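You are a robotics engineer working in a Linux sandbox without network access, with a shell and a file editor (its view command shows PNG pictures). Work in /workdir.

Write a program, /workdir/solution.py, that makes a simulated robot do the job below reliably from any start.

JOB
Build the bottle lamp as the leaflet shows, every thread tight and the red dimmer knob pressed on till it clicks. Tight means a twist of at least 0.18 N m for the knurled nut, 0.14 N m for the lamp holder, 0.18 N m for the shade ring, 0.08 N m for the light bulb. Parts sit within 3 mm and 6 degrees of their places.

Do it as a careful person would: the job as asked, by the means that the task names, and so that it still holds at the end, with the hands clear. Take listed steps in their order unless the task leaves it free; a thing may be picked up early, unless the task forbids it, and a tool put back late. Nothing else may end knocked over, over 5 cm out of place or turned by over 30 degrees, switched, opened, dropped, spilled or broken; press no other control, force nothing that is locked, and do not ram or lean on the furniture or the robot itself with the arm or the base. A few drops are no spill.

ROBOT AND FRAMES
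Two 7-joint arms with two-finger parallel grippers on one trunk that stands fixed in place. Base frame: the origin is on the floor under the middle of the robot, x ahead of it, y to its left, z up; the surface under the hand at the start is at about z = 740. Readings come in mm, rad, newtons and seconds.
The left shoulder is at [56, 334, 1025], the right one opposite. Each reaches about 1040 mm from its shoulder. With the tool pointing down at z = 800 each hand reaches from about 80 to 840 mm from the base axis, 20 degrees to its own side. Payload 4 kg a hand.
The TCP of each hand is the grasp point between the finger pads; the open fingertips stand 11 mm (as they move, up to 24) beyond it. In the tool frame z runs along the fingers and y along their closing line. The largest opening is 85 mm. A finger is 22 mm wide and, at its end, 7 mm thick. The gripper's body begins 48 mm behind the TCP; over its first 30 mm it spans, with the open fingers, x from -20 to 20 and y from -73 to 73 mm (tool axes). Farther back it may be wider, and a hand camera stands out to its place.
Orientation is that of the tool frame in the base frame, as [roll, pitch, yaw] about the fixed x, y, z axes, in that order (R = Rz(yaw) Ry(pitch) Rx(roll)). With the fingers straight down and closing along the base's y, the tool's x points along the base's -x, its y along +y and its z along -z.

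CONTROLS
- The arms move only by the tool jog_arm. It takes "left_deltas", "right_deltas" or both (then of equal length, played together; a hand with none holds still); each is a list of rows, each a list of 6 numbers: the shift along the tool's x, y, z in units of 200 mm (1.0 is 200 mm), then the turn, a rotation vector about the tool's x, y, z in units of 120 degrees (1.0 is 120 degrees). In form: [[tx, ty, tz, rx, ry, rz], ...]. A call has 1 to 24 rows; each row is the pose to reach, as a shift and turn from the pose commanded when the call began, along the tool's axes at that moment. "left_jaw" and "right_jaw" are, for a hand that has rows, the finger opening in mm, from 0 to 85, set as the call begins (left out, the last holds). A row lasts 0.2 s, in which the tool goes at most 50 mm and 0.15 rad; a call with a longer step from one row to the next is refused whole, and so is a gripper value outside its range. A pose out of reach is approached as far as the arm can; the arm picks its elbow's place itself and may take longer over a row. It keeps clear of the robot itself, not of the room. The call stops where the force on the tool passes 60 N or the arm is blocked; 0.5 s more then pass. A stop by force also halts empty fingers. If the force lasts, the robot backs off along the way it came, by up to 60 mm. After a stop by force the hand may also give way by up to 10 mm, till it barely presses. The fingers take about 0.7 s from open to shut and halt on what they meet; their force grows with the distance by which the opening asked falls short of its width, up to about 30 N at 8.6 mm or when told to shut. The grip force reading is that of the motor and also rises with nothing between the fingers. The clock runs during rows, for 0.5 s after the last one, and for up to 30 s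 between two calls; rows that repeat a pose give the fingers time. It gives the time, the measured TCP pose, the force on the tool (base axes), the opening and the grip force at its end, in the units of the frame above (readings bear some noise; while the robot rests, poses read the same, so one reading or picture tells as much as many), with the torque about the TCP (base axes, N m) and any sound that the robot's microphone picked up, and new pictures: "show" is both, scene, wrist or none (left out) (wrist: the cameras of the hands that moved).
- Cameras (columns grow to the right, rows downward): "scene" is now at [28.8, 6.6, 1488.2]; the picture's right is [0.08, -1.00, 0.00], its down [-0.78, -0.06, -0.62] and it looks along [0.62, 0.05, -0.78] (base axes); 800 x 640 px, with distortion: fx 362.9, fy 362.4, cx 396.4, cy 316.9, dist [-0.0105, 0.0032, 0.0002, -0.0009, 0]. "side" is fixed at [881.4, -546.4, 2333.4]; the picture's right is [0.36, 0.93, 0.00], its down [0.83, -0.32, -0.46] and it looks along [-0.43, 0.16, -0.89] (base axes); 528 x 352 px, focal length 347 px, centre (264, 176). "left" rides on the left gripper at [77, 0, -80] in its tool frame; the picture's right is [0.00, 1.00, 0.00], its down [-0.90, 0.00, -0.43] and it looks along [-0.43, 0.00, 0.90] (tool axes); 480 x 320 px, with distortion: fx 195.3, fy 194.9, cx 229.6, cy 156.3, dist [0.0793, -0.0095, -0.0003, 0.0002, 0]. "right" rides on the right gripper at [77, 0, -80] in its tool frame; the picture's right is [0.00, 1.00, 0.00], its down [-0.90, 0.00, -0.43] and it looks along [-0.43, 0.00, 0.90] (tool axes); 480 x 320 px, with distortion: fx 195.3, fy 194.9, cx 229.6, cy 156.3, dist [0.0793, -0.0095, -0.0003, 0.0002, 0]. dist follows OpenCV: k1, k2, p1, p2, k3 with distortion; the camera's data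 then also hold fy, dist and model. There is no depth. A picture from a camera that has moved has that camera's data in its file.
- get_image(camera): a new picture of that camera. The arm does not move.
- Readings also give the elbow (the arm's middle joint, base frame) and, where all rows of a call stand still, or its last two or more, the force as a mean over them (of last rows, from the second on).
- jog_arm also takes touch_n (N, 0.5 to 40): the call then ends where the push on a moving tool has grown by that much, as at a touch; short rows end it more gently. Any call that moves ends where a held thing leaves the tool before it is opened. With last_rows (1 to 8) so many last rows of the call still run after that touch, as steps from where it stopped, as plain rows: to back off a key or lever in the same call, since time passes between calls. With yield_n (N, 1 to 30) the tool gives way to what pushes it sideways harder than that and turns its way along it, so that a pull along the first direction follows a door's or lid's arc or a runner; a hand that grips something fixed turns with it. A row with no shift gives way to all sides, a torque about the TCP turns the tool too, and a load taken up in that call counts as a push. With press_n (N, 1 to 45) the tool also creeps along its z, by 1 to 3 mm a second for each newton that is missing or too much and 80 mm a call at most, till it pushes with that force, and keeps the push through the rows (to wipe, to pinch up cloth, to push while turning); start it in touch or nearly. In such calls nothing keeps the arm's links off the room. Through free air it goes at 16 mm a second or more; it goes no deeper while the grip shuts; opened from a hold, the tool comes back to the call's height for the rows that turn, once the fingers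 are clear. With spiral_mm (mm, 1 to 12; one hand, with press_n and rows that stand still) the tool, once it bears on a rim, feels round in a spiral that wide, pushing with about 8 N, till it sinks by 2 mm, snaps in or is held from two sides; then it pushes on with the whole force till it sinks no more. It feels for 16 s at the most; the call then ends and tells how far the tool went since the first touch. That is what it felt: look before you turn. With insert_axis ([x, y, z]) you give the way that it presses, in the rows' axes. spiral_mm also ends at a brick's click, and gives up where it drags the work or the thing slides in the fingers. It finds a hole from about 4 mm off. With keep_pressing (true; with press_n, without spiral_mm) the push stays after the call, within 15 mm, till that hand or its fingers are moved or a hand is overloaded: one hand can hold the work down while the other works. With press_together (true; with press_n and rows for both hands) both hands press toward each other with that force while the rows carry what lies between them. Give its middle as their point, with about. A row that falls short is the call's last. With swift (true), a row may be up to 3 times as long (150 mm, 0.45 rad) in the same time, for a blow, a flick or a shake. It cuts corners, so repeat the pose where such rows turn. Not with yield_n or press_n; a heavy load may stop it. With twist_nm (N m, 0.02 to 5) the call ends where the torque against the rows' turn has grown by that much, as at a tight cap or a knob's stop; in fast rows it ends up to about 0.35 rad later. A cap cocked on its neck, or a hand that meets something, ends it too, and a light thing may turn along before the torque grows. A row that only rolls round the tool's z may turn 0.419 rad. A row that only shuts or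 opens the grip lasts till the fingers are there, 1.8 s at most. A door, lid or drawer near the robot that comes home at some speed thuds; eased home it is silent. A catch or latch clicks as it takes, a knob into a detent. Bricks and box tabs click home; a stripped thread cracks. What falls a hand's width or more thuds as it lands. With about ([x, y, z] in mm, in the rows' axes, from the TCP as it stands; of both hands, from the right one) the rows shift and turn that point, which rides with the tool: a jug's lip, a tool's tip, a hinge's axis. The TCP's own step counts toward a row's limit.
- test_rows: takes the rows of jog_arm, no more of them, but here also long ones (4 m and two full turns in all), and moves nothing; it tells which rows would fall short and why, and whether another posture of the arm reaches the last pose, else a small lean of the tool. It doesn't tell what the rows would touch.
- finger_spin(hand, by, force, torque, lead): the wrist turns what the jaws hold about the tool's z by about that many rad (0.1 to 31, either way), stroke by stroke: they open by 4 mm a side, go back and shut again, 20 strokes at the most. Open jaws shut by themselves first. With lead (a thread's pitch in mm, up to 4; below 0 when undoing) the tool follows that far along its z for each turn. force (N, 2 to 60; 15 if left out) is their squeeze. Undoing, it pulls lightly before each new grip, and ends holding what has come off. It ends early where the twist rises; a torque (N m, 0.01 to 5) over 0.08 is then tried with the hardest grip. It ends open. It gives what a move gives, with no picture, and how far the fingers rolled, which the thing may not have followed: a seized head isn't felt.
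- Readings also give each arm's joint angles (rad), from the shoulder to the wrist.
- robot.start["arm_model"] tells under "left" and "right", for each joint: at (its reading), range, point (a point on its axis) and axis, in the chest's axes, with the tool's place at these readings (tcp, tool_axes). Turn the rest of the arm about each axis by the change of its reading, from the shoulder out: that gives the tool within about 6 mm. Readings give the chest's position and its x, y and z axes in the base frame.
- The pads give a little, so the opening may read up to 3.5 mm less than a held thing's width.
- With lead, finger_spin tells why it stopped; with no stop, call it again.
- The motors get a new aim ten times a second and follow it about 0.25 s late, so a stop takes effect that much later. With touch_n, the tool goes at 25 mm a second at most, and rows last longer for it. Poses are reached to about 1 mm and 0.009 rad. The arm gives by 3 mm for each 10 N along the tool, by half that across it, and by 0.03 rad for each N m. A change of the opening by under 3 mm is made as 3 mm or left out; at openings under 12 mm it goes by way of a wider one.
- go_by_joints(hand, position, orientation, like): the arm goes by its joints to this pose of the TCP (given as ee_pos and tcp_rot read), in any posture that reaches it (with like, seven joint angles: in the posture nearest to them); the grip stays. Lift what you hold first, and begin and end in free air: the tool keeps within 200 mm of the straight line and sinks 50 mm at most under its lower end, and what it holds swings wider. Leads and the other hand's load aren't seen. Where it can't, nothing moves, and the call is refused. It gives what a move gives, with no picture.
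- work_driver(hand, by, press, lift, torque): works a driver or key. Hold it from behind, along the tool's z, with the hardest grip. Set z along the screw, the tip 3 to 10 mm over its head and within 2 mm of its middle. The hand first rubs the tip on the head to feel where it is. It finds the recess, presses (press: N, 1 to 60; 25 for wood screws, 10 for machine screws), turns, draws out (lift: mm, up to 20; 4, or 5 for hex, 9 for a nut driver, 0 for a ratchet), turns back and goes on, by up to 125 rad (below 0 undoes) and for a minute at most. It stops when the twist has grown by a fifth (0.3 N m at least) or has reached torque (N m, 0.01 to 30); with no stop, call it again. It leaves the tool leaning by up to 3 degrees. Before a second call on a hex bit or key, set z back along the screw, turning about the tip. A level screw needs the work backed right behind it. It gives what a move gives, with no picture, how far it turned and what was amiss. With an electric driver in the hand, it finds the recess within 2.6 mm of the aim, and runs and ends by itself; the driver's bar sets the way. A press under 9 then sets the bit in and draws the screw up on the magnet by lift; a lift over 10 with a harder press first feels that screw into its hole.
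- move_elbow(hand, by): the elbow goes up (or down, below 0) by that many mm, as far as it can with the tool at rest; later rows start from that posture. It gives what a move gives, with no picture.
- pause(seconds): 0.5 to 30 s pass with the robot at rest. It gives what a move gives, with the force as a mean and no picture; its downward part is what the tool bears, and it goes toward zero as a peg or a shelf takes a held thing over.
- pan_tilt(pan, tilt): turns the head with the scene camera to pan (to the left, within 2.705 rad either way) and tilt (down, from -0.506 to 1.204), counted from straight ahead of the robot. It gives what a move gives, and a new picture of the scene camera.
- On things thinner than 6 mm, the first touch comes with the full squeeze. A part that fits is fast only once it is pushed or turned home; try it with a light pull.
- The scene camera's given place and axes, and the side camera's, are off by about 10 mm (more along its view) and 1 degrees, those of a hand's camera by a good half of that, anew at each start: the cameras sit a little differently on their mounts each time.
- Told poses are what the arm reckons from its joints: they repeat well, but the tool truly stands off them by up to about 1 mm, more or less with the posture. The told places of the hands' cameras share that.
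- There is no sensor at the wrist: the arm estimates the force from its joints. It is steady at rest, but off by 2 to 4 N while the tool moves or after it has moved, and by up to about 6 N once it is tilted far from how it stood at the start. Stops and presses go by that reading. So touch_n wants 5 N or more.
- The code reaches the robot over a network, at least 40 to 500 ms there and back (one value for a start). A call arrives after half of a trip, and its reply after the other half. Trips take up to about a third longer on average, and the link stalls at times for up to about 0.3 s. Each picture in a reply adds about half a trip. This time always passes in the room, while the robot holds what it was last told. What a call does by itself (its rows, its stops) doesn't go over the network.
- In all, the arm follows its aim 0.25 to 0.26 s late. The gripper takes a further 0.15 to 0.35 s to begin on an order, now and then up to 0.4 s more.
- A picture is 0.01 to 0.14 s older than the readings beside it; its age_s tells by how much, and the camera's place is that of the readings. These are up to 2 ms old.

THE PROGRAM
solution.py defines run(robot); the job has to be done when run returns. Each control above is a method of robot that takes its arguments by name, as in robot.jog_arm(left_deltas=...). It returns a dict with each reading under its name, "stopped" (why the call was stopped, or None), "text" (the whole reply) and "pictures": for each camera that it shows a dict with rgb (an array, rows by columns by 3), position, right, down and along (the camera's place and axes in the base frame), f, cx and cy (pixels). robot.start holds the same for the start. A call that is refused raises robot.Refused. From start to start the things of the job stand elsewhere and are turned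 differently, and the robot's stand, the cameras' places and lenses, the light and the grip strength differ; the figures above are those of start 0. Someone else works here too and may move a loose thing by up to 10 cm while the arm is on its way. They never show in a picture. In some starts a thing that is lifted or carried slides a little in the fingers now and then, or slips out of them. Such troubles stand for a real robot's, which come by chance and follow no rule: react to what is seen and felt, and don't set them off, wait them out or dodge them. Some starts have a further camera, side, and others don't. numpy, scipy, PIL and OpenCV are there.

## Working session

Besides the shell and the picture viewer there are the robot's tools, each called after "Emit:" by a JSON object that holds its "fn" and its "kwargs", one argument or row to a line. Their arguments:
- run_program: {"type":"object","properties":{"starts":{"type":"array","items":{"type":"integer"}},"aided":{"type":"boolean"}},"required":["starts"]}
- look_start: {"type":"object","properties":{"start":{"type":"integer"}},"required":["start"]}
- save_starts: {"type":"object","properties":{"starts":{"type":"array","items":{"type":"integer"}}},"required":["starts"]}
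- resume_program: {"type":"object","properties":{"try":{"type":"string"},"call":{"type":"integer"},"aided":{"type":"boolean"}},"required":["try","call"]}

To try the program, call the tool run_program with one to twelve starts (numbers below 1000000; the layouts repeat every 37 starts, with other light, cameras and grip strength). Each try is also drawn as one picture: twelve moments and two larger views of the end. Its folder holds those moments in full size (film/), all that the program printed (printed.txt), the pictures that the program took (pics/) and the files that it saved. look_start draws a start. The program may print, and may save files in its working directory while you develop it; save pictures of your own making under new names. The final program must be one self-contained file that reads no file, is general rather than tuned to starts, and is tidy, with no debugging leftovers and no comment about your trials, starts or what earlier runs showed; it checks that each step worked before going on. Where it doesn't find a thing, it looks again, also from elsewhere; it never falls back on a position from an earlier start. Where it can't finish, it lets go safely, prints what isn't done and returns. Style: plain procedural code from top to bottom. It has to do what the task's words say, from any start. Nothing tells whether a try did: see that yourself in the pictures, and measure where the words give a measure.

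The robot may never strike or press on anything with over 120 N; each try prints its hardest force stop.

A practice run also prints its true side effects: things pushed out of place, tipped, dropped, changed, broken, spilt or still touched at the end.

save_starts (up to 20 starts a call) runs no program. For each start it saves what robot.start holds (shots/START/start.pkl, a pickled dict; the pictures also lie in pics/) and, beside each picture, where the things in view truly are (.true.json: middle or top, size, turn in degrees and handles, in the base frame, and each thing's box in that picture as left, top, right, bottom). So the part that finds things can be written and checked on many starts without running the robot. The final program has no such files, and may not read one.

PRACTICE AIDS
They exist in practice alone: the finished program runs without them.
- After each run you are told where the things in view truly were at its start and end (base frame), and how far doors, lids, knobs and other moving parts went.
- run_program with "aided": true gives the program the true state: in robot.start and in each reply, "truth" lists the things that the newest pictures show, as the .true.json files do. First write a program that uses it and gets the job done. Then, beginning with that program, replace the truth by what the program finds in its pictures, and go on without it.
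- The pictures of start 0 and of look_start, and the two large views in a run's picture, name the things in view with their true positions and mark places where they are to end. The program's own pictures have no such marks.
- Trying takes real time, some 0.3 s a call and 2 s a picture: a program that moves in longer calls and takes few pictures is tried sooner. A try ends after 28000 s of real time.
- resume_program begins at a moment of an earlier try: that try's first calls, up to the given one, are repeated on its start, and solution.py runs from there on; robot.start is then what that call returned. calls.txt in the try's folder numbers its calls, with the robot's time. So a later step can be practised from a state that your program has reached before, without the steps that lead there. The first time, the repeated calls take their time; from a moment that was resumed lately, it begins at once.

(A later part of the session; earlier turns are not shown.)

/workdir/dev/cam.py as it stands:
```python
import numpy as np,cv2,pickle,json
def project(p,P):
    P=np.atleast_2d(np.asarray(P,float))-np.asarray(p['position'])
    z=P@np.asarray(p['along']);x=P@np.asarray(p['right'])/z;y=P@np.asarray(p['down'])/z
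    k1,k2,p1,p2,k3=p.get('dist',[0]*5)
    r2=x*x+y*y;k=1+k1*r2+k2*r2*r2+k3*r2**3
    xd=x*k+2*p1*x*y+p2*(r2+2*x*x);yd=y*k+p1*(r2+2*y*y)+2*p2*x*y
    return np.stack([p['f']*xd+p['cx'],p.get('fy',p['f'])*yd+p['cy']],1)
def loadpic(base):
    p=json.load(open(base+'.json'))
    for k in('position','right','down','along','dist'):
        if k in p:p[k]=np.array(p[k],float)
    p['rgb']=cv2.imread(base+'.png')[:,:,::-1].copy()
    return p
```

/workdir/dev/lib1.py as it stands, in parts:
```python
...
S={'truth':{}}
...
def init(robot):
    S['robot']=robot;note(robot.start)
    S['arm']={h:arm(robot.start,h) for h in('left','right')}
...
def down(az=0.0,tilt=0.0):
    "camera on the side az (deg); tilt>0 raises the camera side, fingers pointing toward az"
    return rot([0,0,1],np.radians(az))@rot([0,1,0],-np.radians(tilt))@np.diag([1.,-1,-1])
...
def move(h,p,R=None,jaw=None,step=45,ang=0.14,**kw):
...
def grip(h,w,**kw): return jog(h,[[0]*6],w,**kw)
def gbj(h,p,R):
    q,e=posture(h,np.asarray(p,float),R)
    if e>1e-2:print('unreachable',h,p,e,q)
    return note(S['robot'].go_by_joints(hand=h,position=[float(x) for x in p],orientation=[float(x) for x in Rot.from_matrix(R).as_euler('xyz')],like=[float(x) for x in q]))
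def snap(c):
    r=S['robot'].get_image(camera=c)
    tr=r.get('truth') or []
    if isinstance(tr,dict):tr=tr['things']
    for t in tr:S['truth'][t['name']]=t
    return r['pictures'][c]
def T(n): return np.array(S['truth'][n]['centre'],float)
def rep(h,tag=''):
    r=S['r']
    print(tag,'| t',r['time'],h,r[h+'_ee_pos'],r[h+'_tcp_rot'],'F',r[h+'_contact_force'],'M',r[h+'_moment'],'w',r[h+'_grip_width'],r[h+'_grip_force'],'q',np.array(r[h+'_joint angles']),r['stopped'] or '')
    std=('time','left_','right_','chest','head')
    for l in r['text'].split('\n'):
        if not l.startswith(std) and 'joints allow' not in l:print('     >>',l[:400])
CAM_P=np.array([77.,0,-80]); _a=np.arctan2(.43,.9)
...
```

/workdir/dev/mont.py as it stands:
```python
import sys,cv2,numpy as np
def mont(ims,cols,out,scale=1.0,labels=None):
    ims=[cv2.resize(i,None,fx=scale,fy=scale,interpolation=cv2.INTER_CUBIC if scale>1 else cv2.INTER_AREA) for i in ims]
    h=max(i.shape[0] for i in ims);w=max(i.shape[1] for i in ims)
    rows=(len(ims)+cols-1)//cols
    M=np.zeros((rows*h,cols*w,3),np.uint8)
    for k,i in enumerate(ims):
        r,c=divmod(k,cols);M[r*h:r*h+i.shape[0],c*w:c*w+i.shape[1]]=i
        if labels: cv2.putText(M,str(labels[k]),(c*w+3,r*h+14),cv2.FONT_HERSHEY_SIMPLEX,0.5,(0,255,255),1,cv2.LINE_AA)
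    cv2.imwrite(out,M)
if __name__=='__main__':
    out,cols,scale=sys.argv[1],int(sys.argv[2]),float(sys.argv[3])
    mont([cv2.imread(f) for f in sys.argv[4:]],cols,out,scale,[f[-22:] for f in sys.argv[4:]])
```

View /workdir/tmp/a.png

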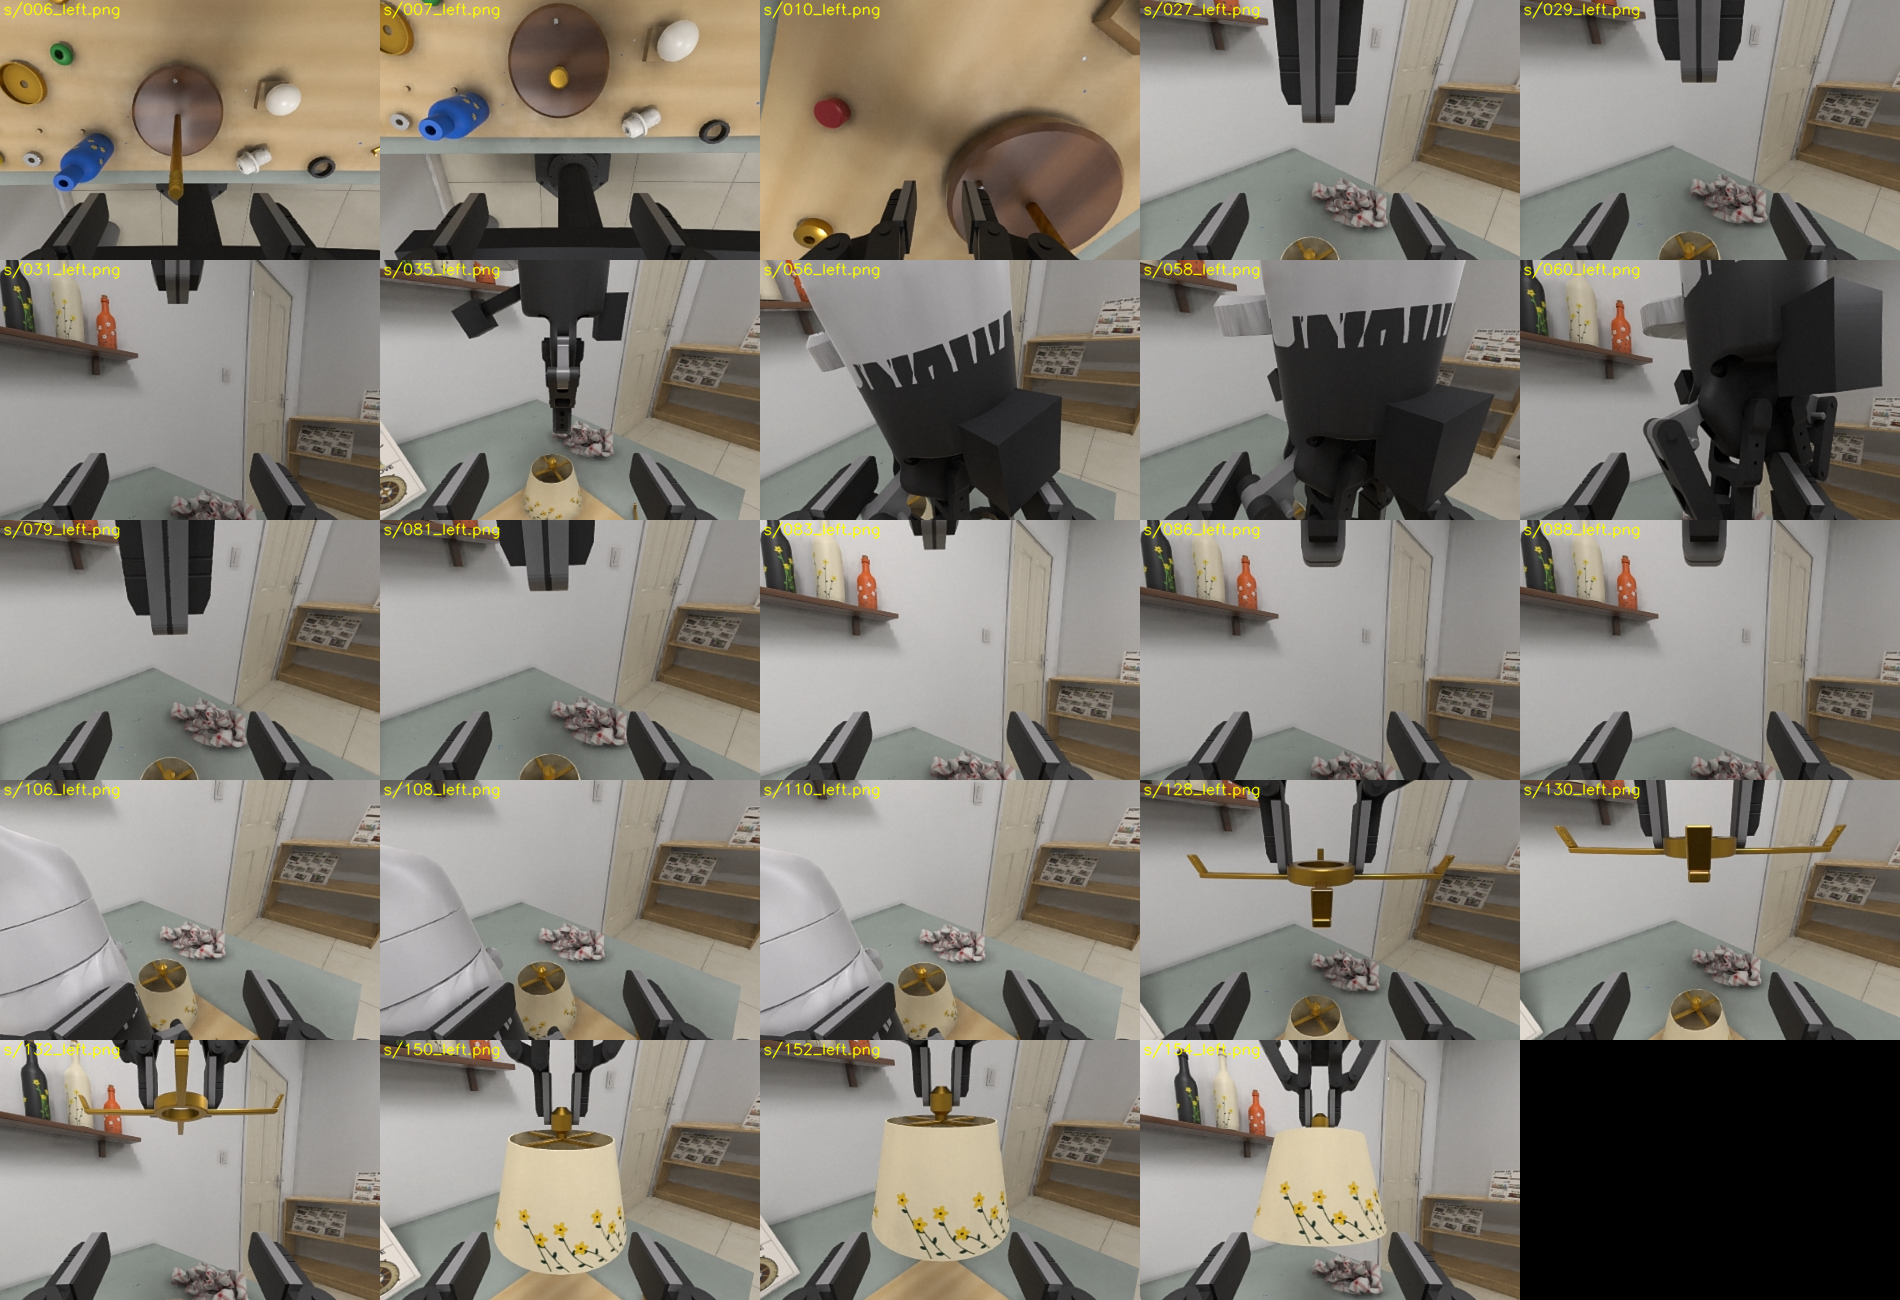

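View /workdir/tmp/b.png

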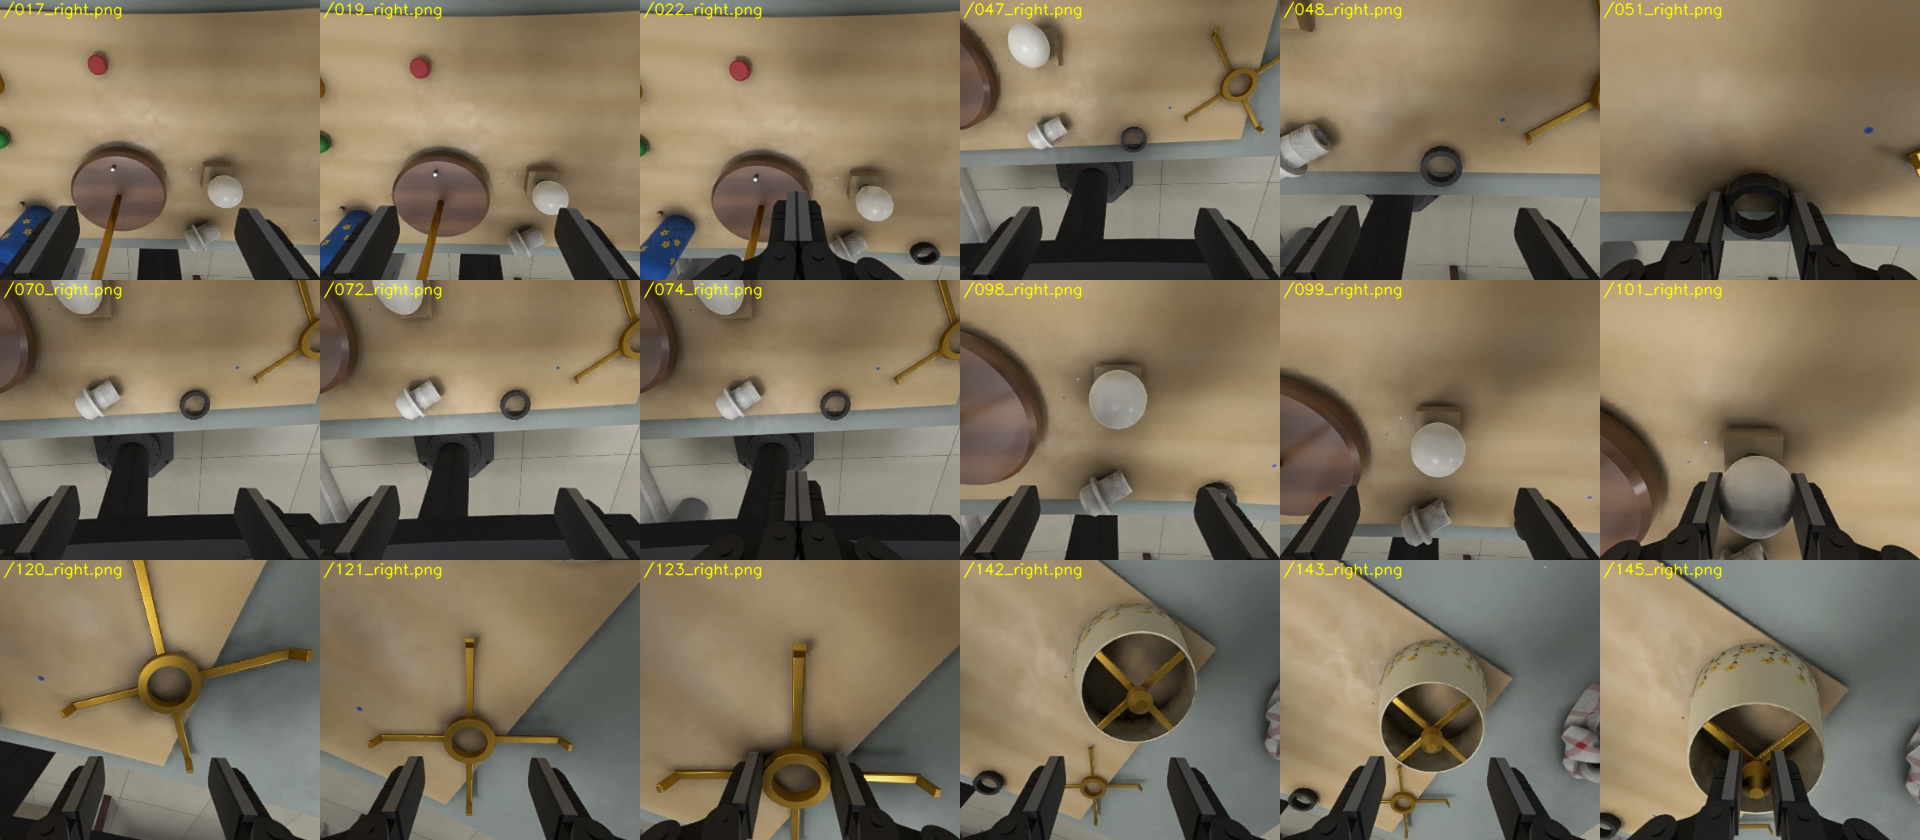

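```bash
cd /workdir; sed -i "s/and 'joints allow' not in l:/and 'joints allow' not in l and 'stops so far' not in l:/" dev/lib1.py; cat dev/lib1.py > solution.py; cat >> solution.py <<'E'
def run(robot):
    init(robot)
    P={n:T(n) for n in S['truth']}
    gbj('right',[400,-350,1150],down(0))
    gbj('left',[400,350,1150],down(0))
    show=np.array([640,-60,1130.])
    Ro=down(-45,88)
    o='left';h='right'
    far=show-Ro@np.array([77,0,-5])
    park=np.array([600,330,1100.])
    gbj(o,park,down(-20,88))
    for n,zg,az,dz in (('dimmer knob',774,0,-18),('lamp holder',785,None,-15),('light bulb',812,0,-30),('shade ring',774,0,-18)):
        c=P[n];t=S['truth'][n]
        if az is None:az=0
        move(h,[c[0],c[1],1080],down(az),jaw=85 if n!='dimmer knob' else 50)
        if n=='lamp holder':
            move(h,[c[0]-60,c[1],zg+25],show='wrist')
            t=S['truth'][n];print(t);c=T(n);az=(t['yaw']+90+90)%180-90
        move(h,[c[0],c[1],zg+45],down(az))
        move(h,[c[0],c[1],zg],step=15,touch_n=8)
        grip(h,0,show='wrist');rep(h,n+' grip')
        move(h,[c[0],c[1],1100]);move(h,show,down(-45))
        move(o,far-Ro[:,2]*130,Ro)
        move(o,far+[0,0,dz+15],Ro);snap(o)
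        move(o,far+[0,0,dz],Ro);snap(o)
        move(o,far+[0,0,dz-95]-Ro[:,2]*5,down(-45,125));snap(o)
        if n=='lamp holder':
            move(o,far+[0,0,dz],Ro)
            for a in(-120,-45,45):
                move(h,show,down(a));snap(o)
        move(o,far-Ro[:,2]*130,Ro)
        if n=='shade ring':
            move(o,far-Ro[:,2]*130+[0,0,60],Ro)
            for a in(-135,-45,45):
                move(h,show,down(a));snap(o)
        move(o,park,down(-20,88))
        move(h,[c[0],c[1],1100],down(az));move(h,[c[0],c[1],zg+30]);move(h,[c[0],c[1],zg],step=10,touch_n=8)
        w=S['r'][h+'_grip_width'];grip(h,min(85,w+15))
        move(h,[c[0],c[1],1080])
    move(h,[450,-350,1100],jaw=85)
    f=P['lamp foot'];tip=np.array([f[0],f[1],978.]);R=down(-20,88)
    for d in([77,0,-20],[70,0,-35]):
        move(o,tip-R@np.array(d)-R[:,2]*100,R);move(o,tip-R@np.array(d)-R[:,2]*45+[0,0,0],R);snap(o)
    move(o,park);
    gbj(o,[450,350,1100],down(0))
    move(h,[f[0]+120,f[1]-30,1100],down(60),jaw=85);move(h,[f[0]+50,f[1]-80,1100],down(90,0))
    move(h,[f[0]+90,f[1]-20,1100],down(-30,0),jaw=20);move(h,[f[0]+90,f[1]-20,810]);snap(h)
    move(h,[f[0]+90,f[1]-20,1100])
E
```

```text
(no output)
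```

Emit:
{"fn": "run_program", "kwargs": {
  "starts": [0],
  "aided": true
}}

```text
start 0: the program ran to its end; ended at 203 s after 114 calls; force stops 4, the hardest at 90 N; side effects: none; picture: runs/008_start0/film.png
truly, at the start (base frame, mm): lamp foot middle [562.0, 79.0, 863.0], turned 94.0 degrees; brass foot cup middle [603.0, 310.0, 755.0], turned 179.0 degrees; drilled bottle middle [500.0, 221.0, 809.0], turned 153.0 degrees; twine collar middle [599.0, 402.0, 756.0], turned 159.0 degrees; brass neck cap middle [717.0, 232.0, 755.0], turned 148.0 degrees; yellow wooden bead middle [479.0, 404.0, 760.0], turned 124.0 degrees; white spacer middle [529.0, 446.0, 754.0], turned -73.0 degrees; green wooden bead middle [644.0, 242.0, 758.0], turned -87.0 degrees; shade carrier middle [528.0, -322.0, 755.0], turned -102.0 degrees; lamp shade middle [716.0, -273.0, 807.0], turned 76.0 degrees; knurled nut middle [478.0, 337.0, 754.0], turned -162.0 degrees; lamp holder middle [480.0, -54.0, 768.0], turned -66.0 degrees; shade ring middle [458.0, -183.0, 755.0], turned 73.0 degrees; light bulb middle [588.0, -66.0, 783.0], turned -90.0 degrees; dimmer knob middle [739.0, 95.0, 757.0], turned -136.0 degrees; lamp project board middle [619.0, 84.0, 752.0], turned -90.0 degrees
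truly, at the end (base frame, mm): lamp foot middle [562.0, 79.0, 863.0], turned 94.0 degrees; brass foot cup middle [603.0, 310.0, 755.0], turned 179.0 degrees; drilled bottle middle [500.0, 221.0, 809.0], turned 153.0 degrees; twine collar middle [599.0, 402.0, 756.0], turned 159.0 degrees; brass neck cap middle [717.0, 232.0, 755.0], turned 148.0 degrees; yellow wooden bead middle [479.0, 404.0, 760.0], turned 124.0 degrees; white spacer middle [529.0, 446.0, 754.0], turned -73.0 degrees; green wooden bead middle [644.0, 242.0, 758.0], turned -87.0 degrees; shade carrier middle [528.0, -322.0, 755.0], turned -102.0 degrees; lamp shade middle [716.0, -273.0, 807.0], turned 76.0 degrees; knurled nut middle [478.0, 337.0, 754.0], turned -162.0 degrees; lamp holder middle [478.0, -54.0, 768.0], turned -104.0 degrees; shade ring middle [459.0, -183.0, 755.0], turned 75.0 degrees; light bulb middle [589.0, -66.0, 783.0], turned -90.0 degrees; dimmer knob middle [739.0, 95.0, 757.0], turned -136.0 degrees; lamp project board middle [619.0, 84.0, 752.0], turned -90.0 degrees
dimmer knob grip | t 35.7 right [664.8, -0.1, 980.6] [-3.138, -0.011, 0.0] F [0.2, 0.1, 0.1] M [0.12, -0.02, 0.12] w 0.0 23.4 q [ 0.51  1.18  0.7   0.02 -0.69  1.93 -0.49] 
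{'name': 'lamp holder', 'centre': [478.0, -55.0, 768.0], 'size': [42.0, 42.0, 52.0], 'yaw': -95.0, 'tilt': 104, 'foot_top_z': [739.0, 798.0]}
lamp holder grip | t 69.7 right [477.9, -54.8, 785.0] [3.141, 0.002, -0.091] F [-0.9, 0.1, -0.5] M [0.14, -0.26, 0.13] w 56.3 29.7 q [ 1.09  0.92  0.87  1.67 -0.83  0.97  0.  ] 
light bulb grip | t 109.8 right [587.1, -65.9, 811.4] [3.138, 0.002, 0.003] F [-0.4, -0.6, 1.3] M [0.01, -0.09, -0.03] w 41.6 29.3 q [ 0.4   0.89 -0.12  1.25  0.12  1.01 -0.54] 
shade ring grip | t 141.9 right [458.2, -183.2, 774.0] [3.141, -0.002, -0.004] F [1.1, 0.2, -0.3] M [0.18, 0.05, 0.11] w 38.7 29.8 q [ 0.31  0.68 -0.06  1.93  0.07  0.54 -0.42]
```

```bash
cd /workdir; R=runs/008_start0; python3 - <<'E'
import cv2,glob,sys
sys.path.insert(0,'dev')
from mont import mont
fs=sorted(glob.glob('runs/008_start0/pics/*left.png'))[1:]+sorted(glob.glob('runs/008_start0/pics/*right.png'))[1:]
mont([cv2.imread(f)[:250,90:370] for f in fs],7,'tmp/a.png',1.0,[f[-14:] for f in fs])
E
```

```text
(no output)
```

View /workdir/tmp/a.png

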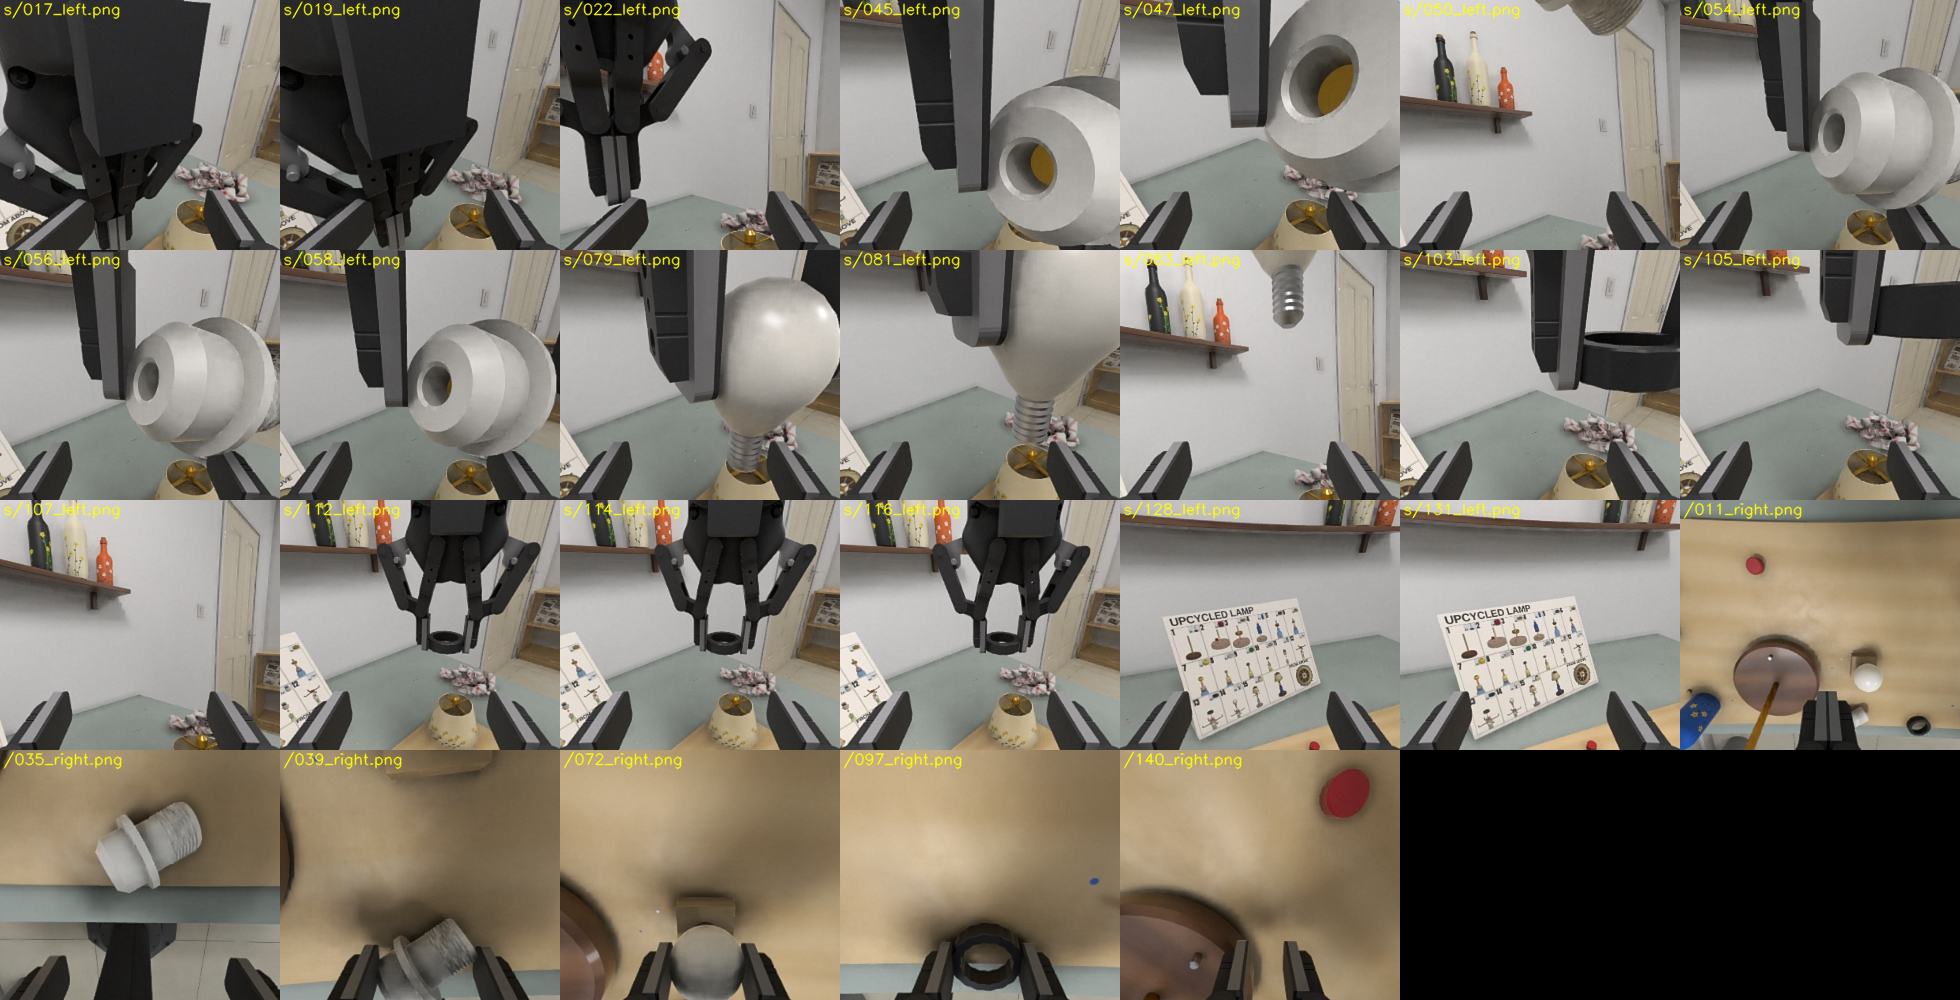

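```bash
cd /workdir; cat > dev/ortho.py <<'E'
import sys;sys.path.insert(0,'/workdir/dev')
from cam import *
def ortho(p,o,u,v,ur,vr,res=0.25,grid=10):
    us=np.arange(ur[0],ur[1],res);vs=np.arange(vr[1],vr[0],-res)
    V,U=np.meshgrid(vs,us,indexing='ij')
    P=np.asarray(o,float)+U.reshape(-1,1)*np.asarray(u,float)+V.reshape(-1,1)*np.asarray(v,float)
    uv=project(p,P).reshape(*U.shape,2).astype(np.float32)
    im=cv2.remap(p['rgb'][:,:,::-1].copy(),uv[...,0],uv[...,1],cv2.INTER_CUBIC)
    if grid:
        ov=im.copy()
        for a in range(int(np.ceil(ur[0]/grid))*grid,int(ur[1]),grid):
            x=int(round((a-ur[0])/res));cv2.line(ov,(x,0),(x,im.shape[0]),(255,255,0),1);cv2.putText(im,str(a),(x+1,10),0,0.35,(0,0,255),1)
        for a in range(int(np.ceil(vr[0]/grid))*grid,int(vr[1]),grid):
            y=int(round((vr[1]-a)/res));cv2.line(ov,(0,y),(im.shape[1],y),(255,255,0),1);cv2.putText(im,str(a),(1,y-1),0,0.35,(0,0,255),1)
        im=cv2.addWeighted(im,0.75,ov,0.25,0)
    return im
E
python3 - <<'E'
import sys;sys.path.insert(0,'dev')
from ortho import *
from mont import mont
c=np.sqrt(.5)
a=ortho(loadpic('runs/007_start0/pics/035_left'),[620,-200,1030],[c,c,0],[0,0,1],(-90,130),(-40,150),0.33,20)
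b=ortho(loadpic('runs/007_start0/pics/130_left'),[620,-200,1130],[c,c,0],[0,0,1],(-100,100),(-50,10),0.3,10)
d=ortho(loadpic('runs/007_start0/pics/152_left'),[620,-200,1130],[c,c,0],[0,0,1],(-90,90),(-150,10),0.33,10)
e=ortho(loadpic('runs/008_start0/pics/035_right'),[478,-55,768],[1,0,0],[0,1,0],(-40,40),(-40,40),0.15,10)
mont([a,d,b,e],2,'tmp/a.png')
E
```

```text
(no output)
```

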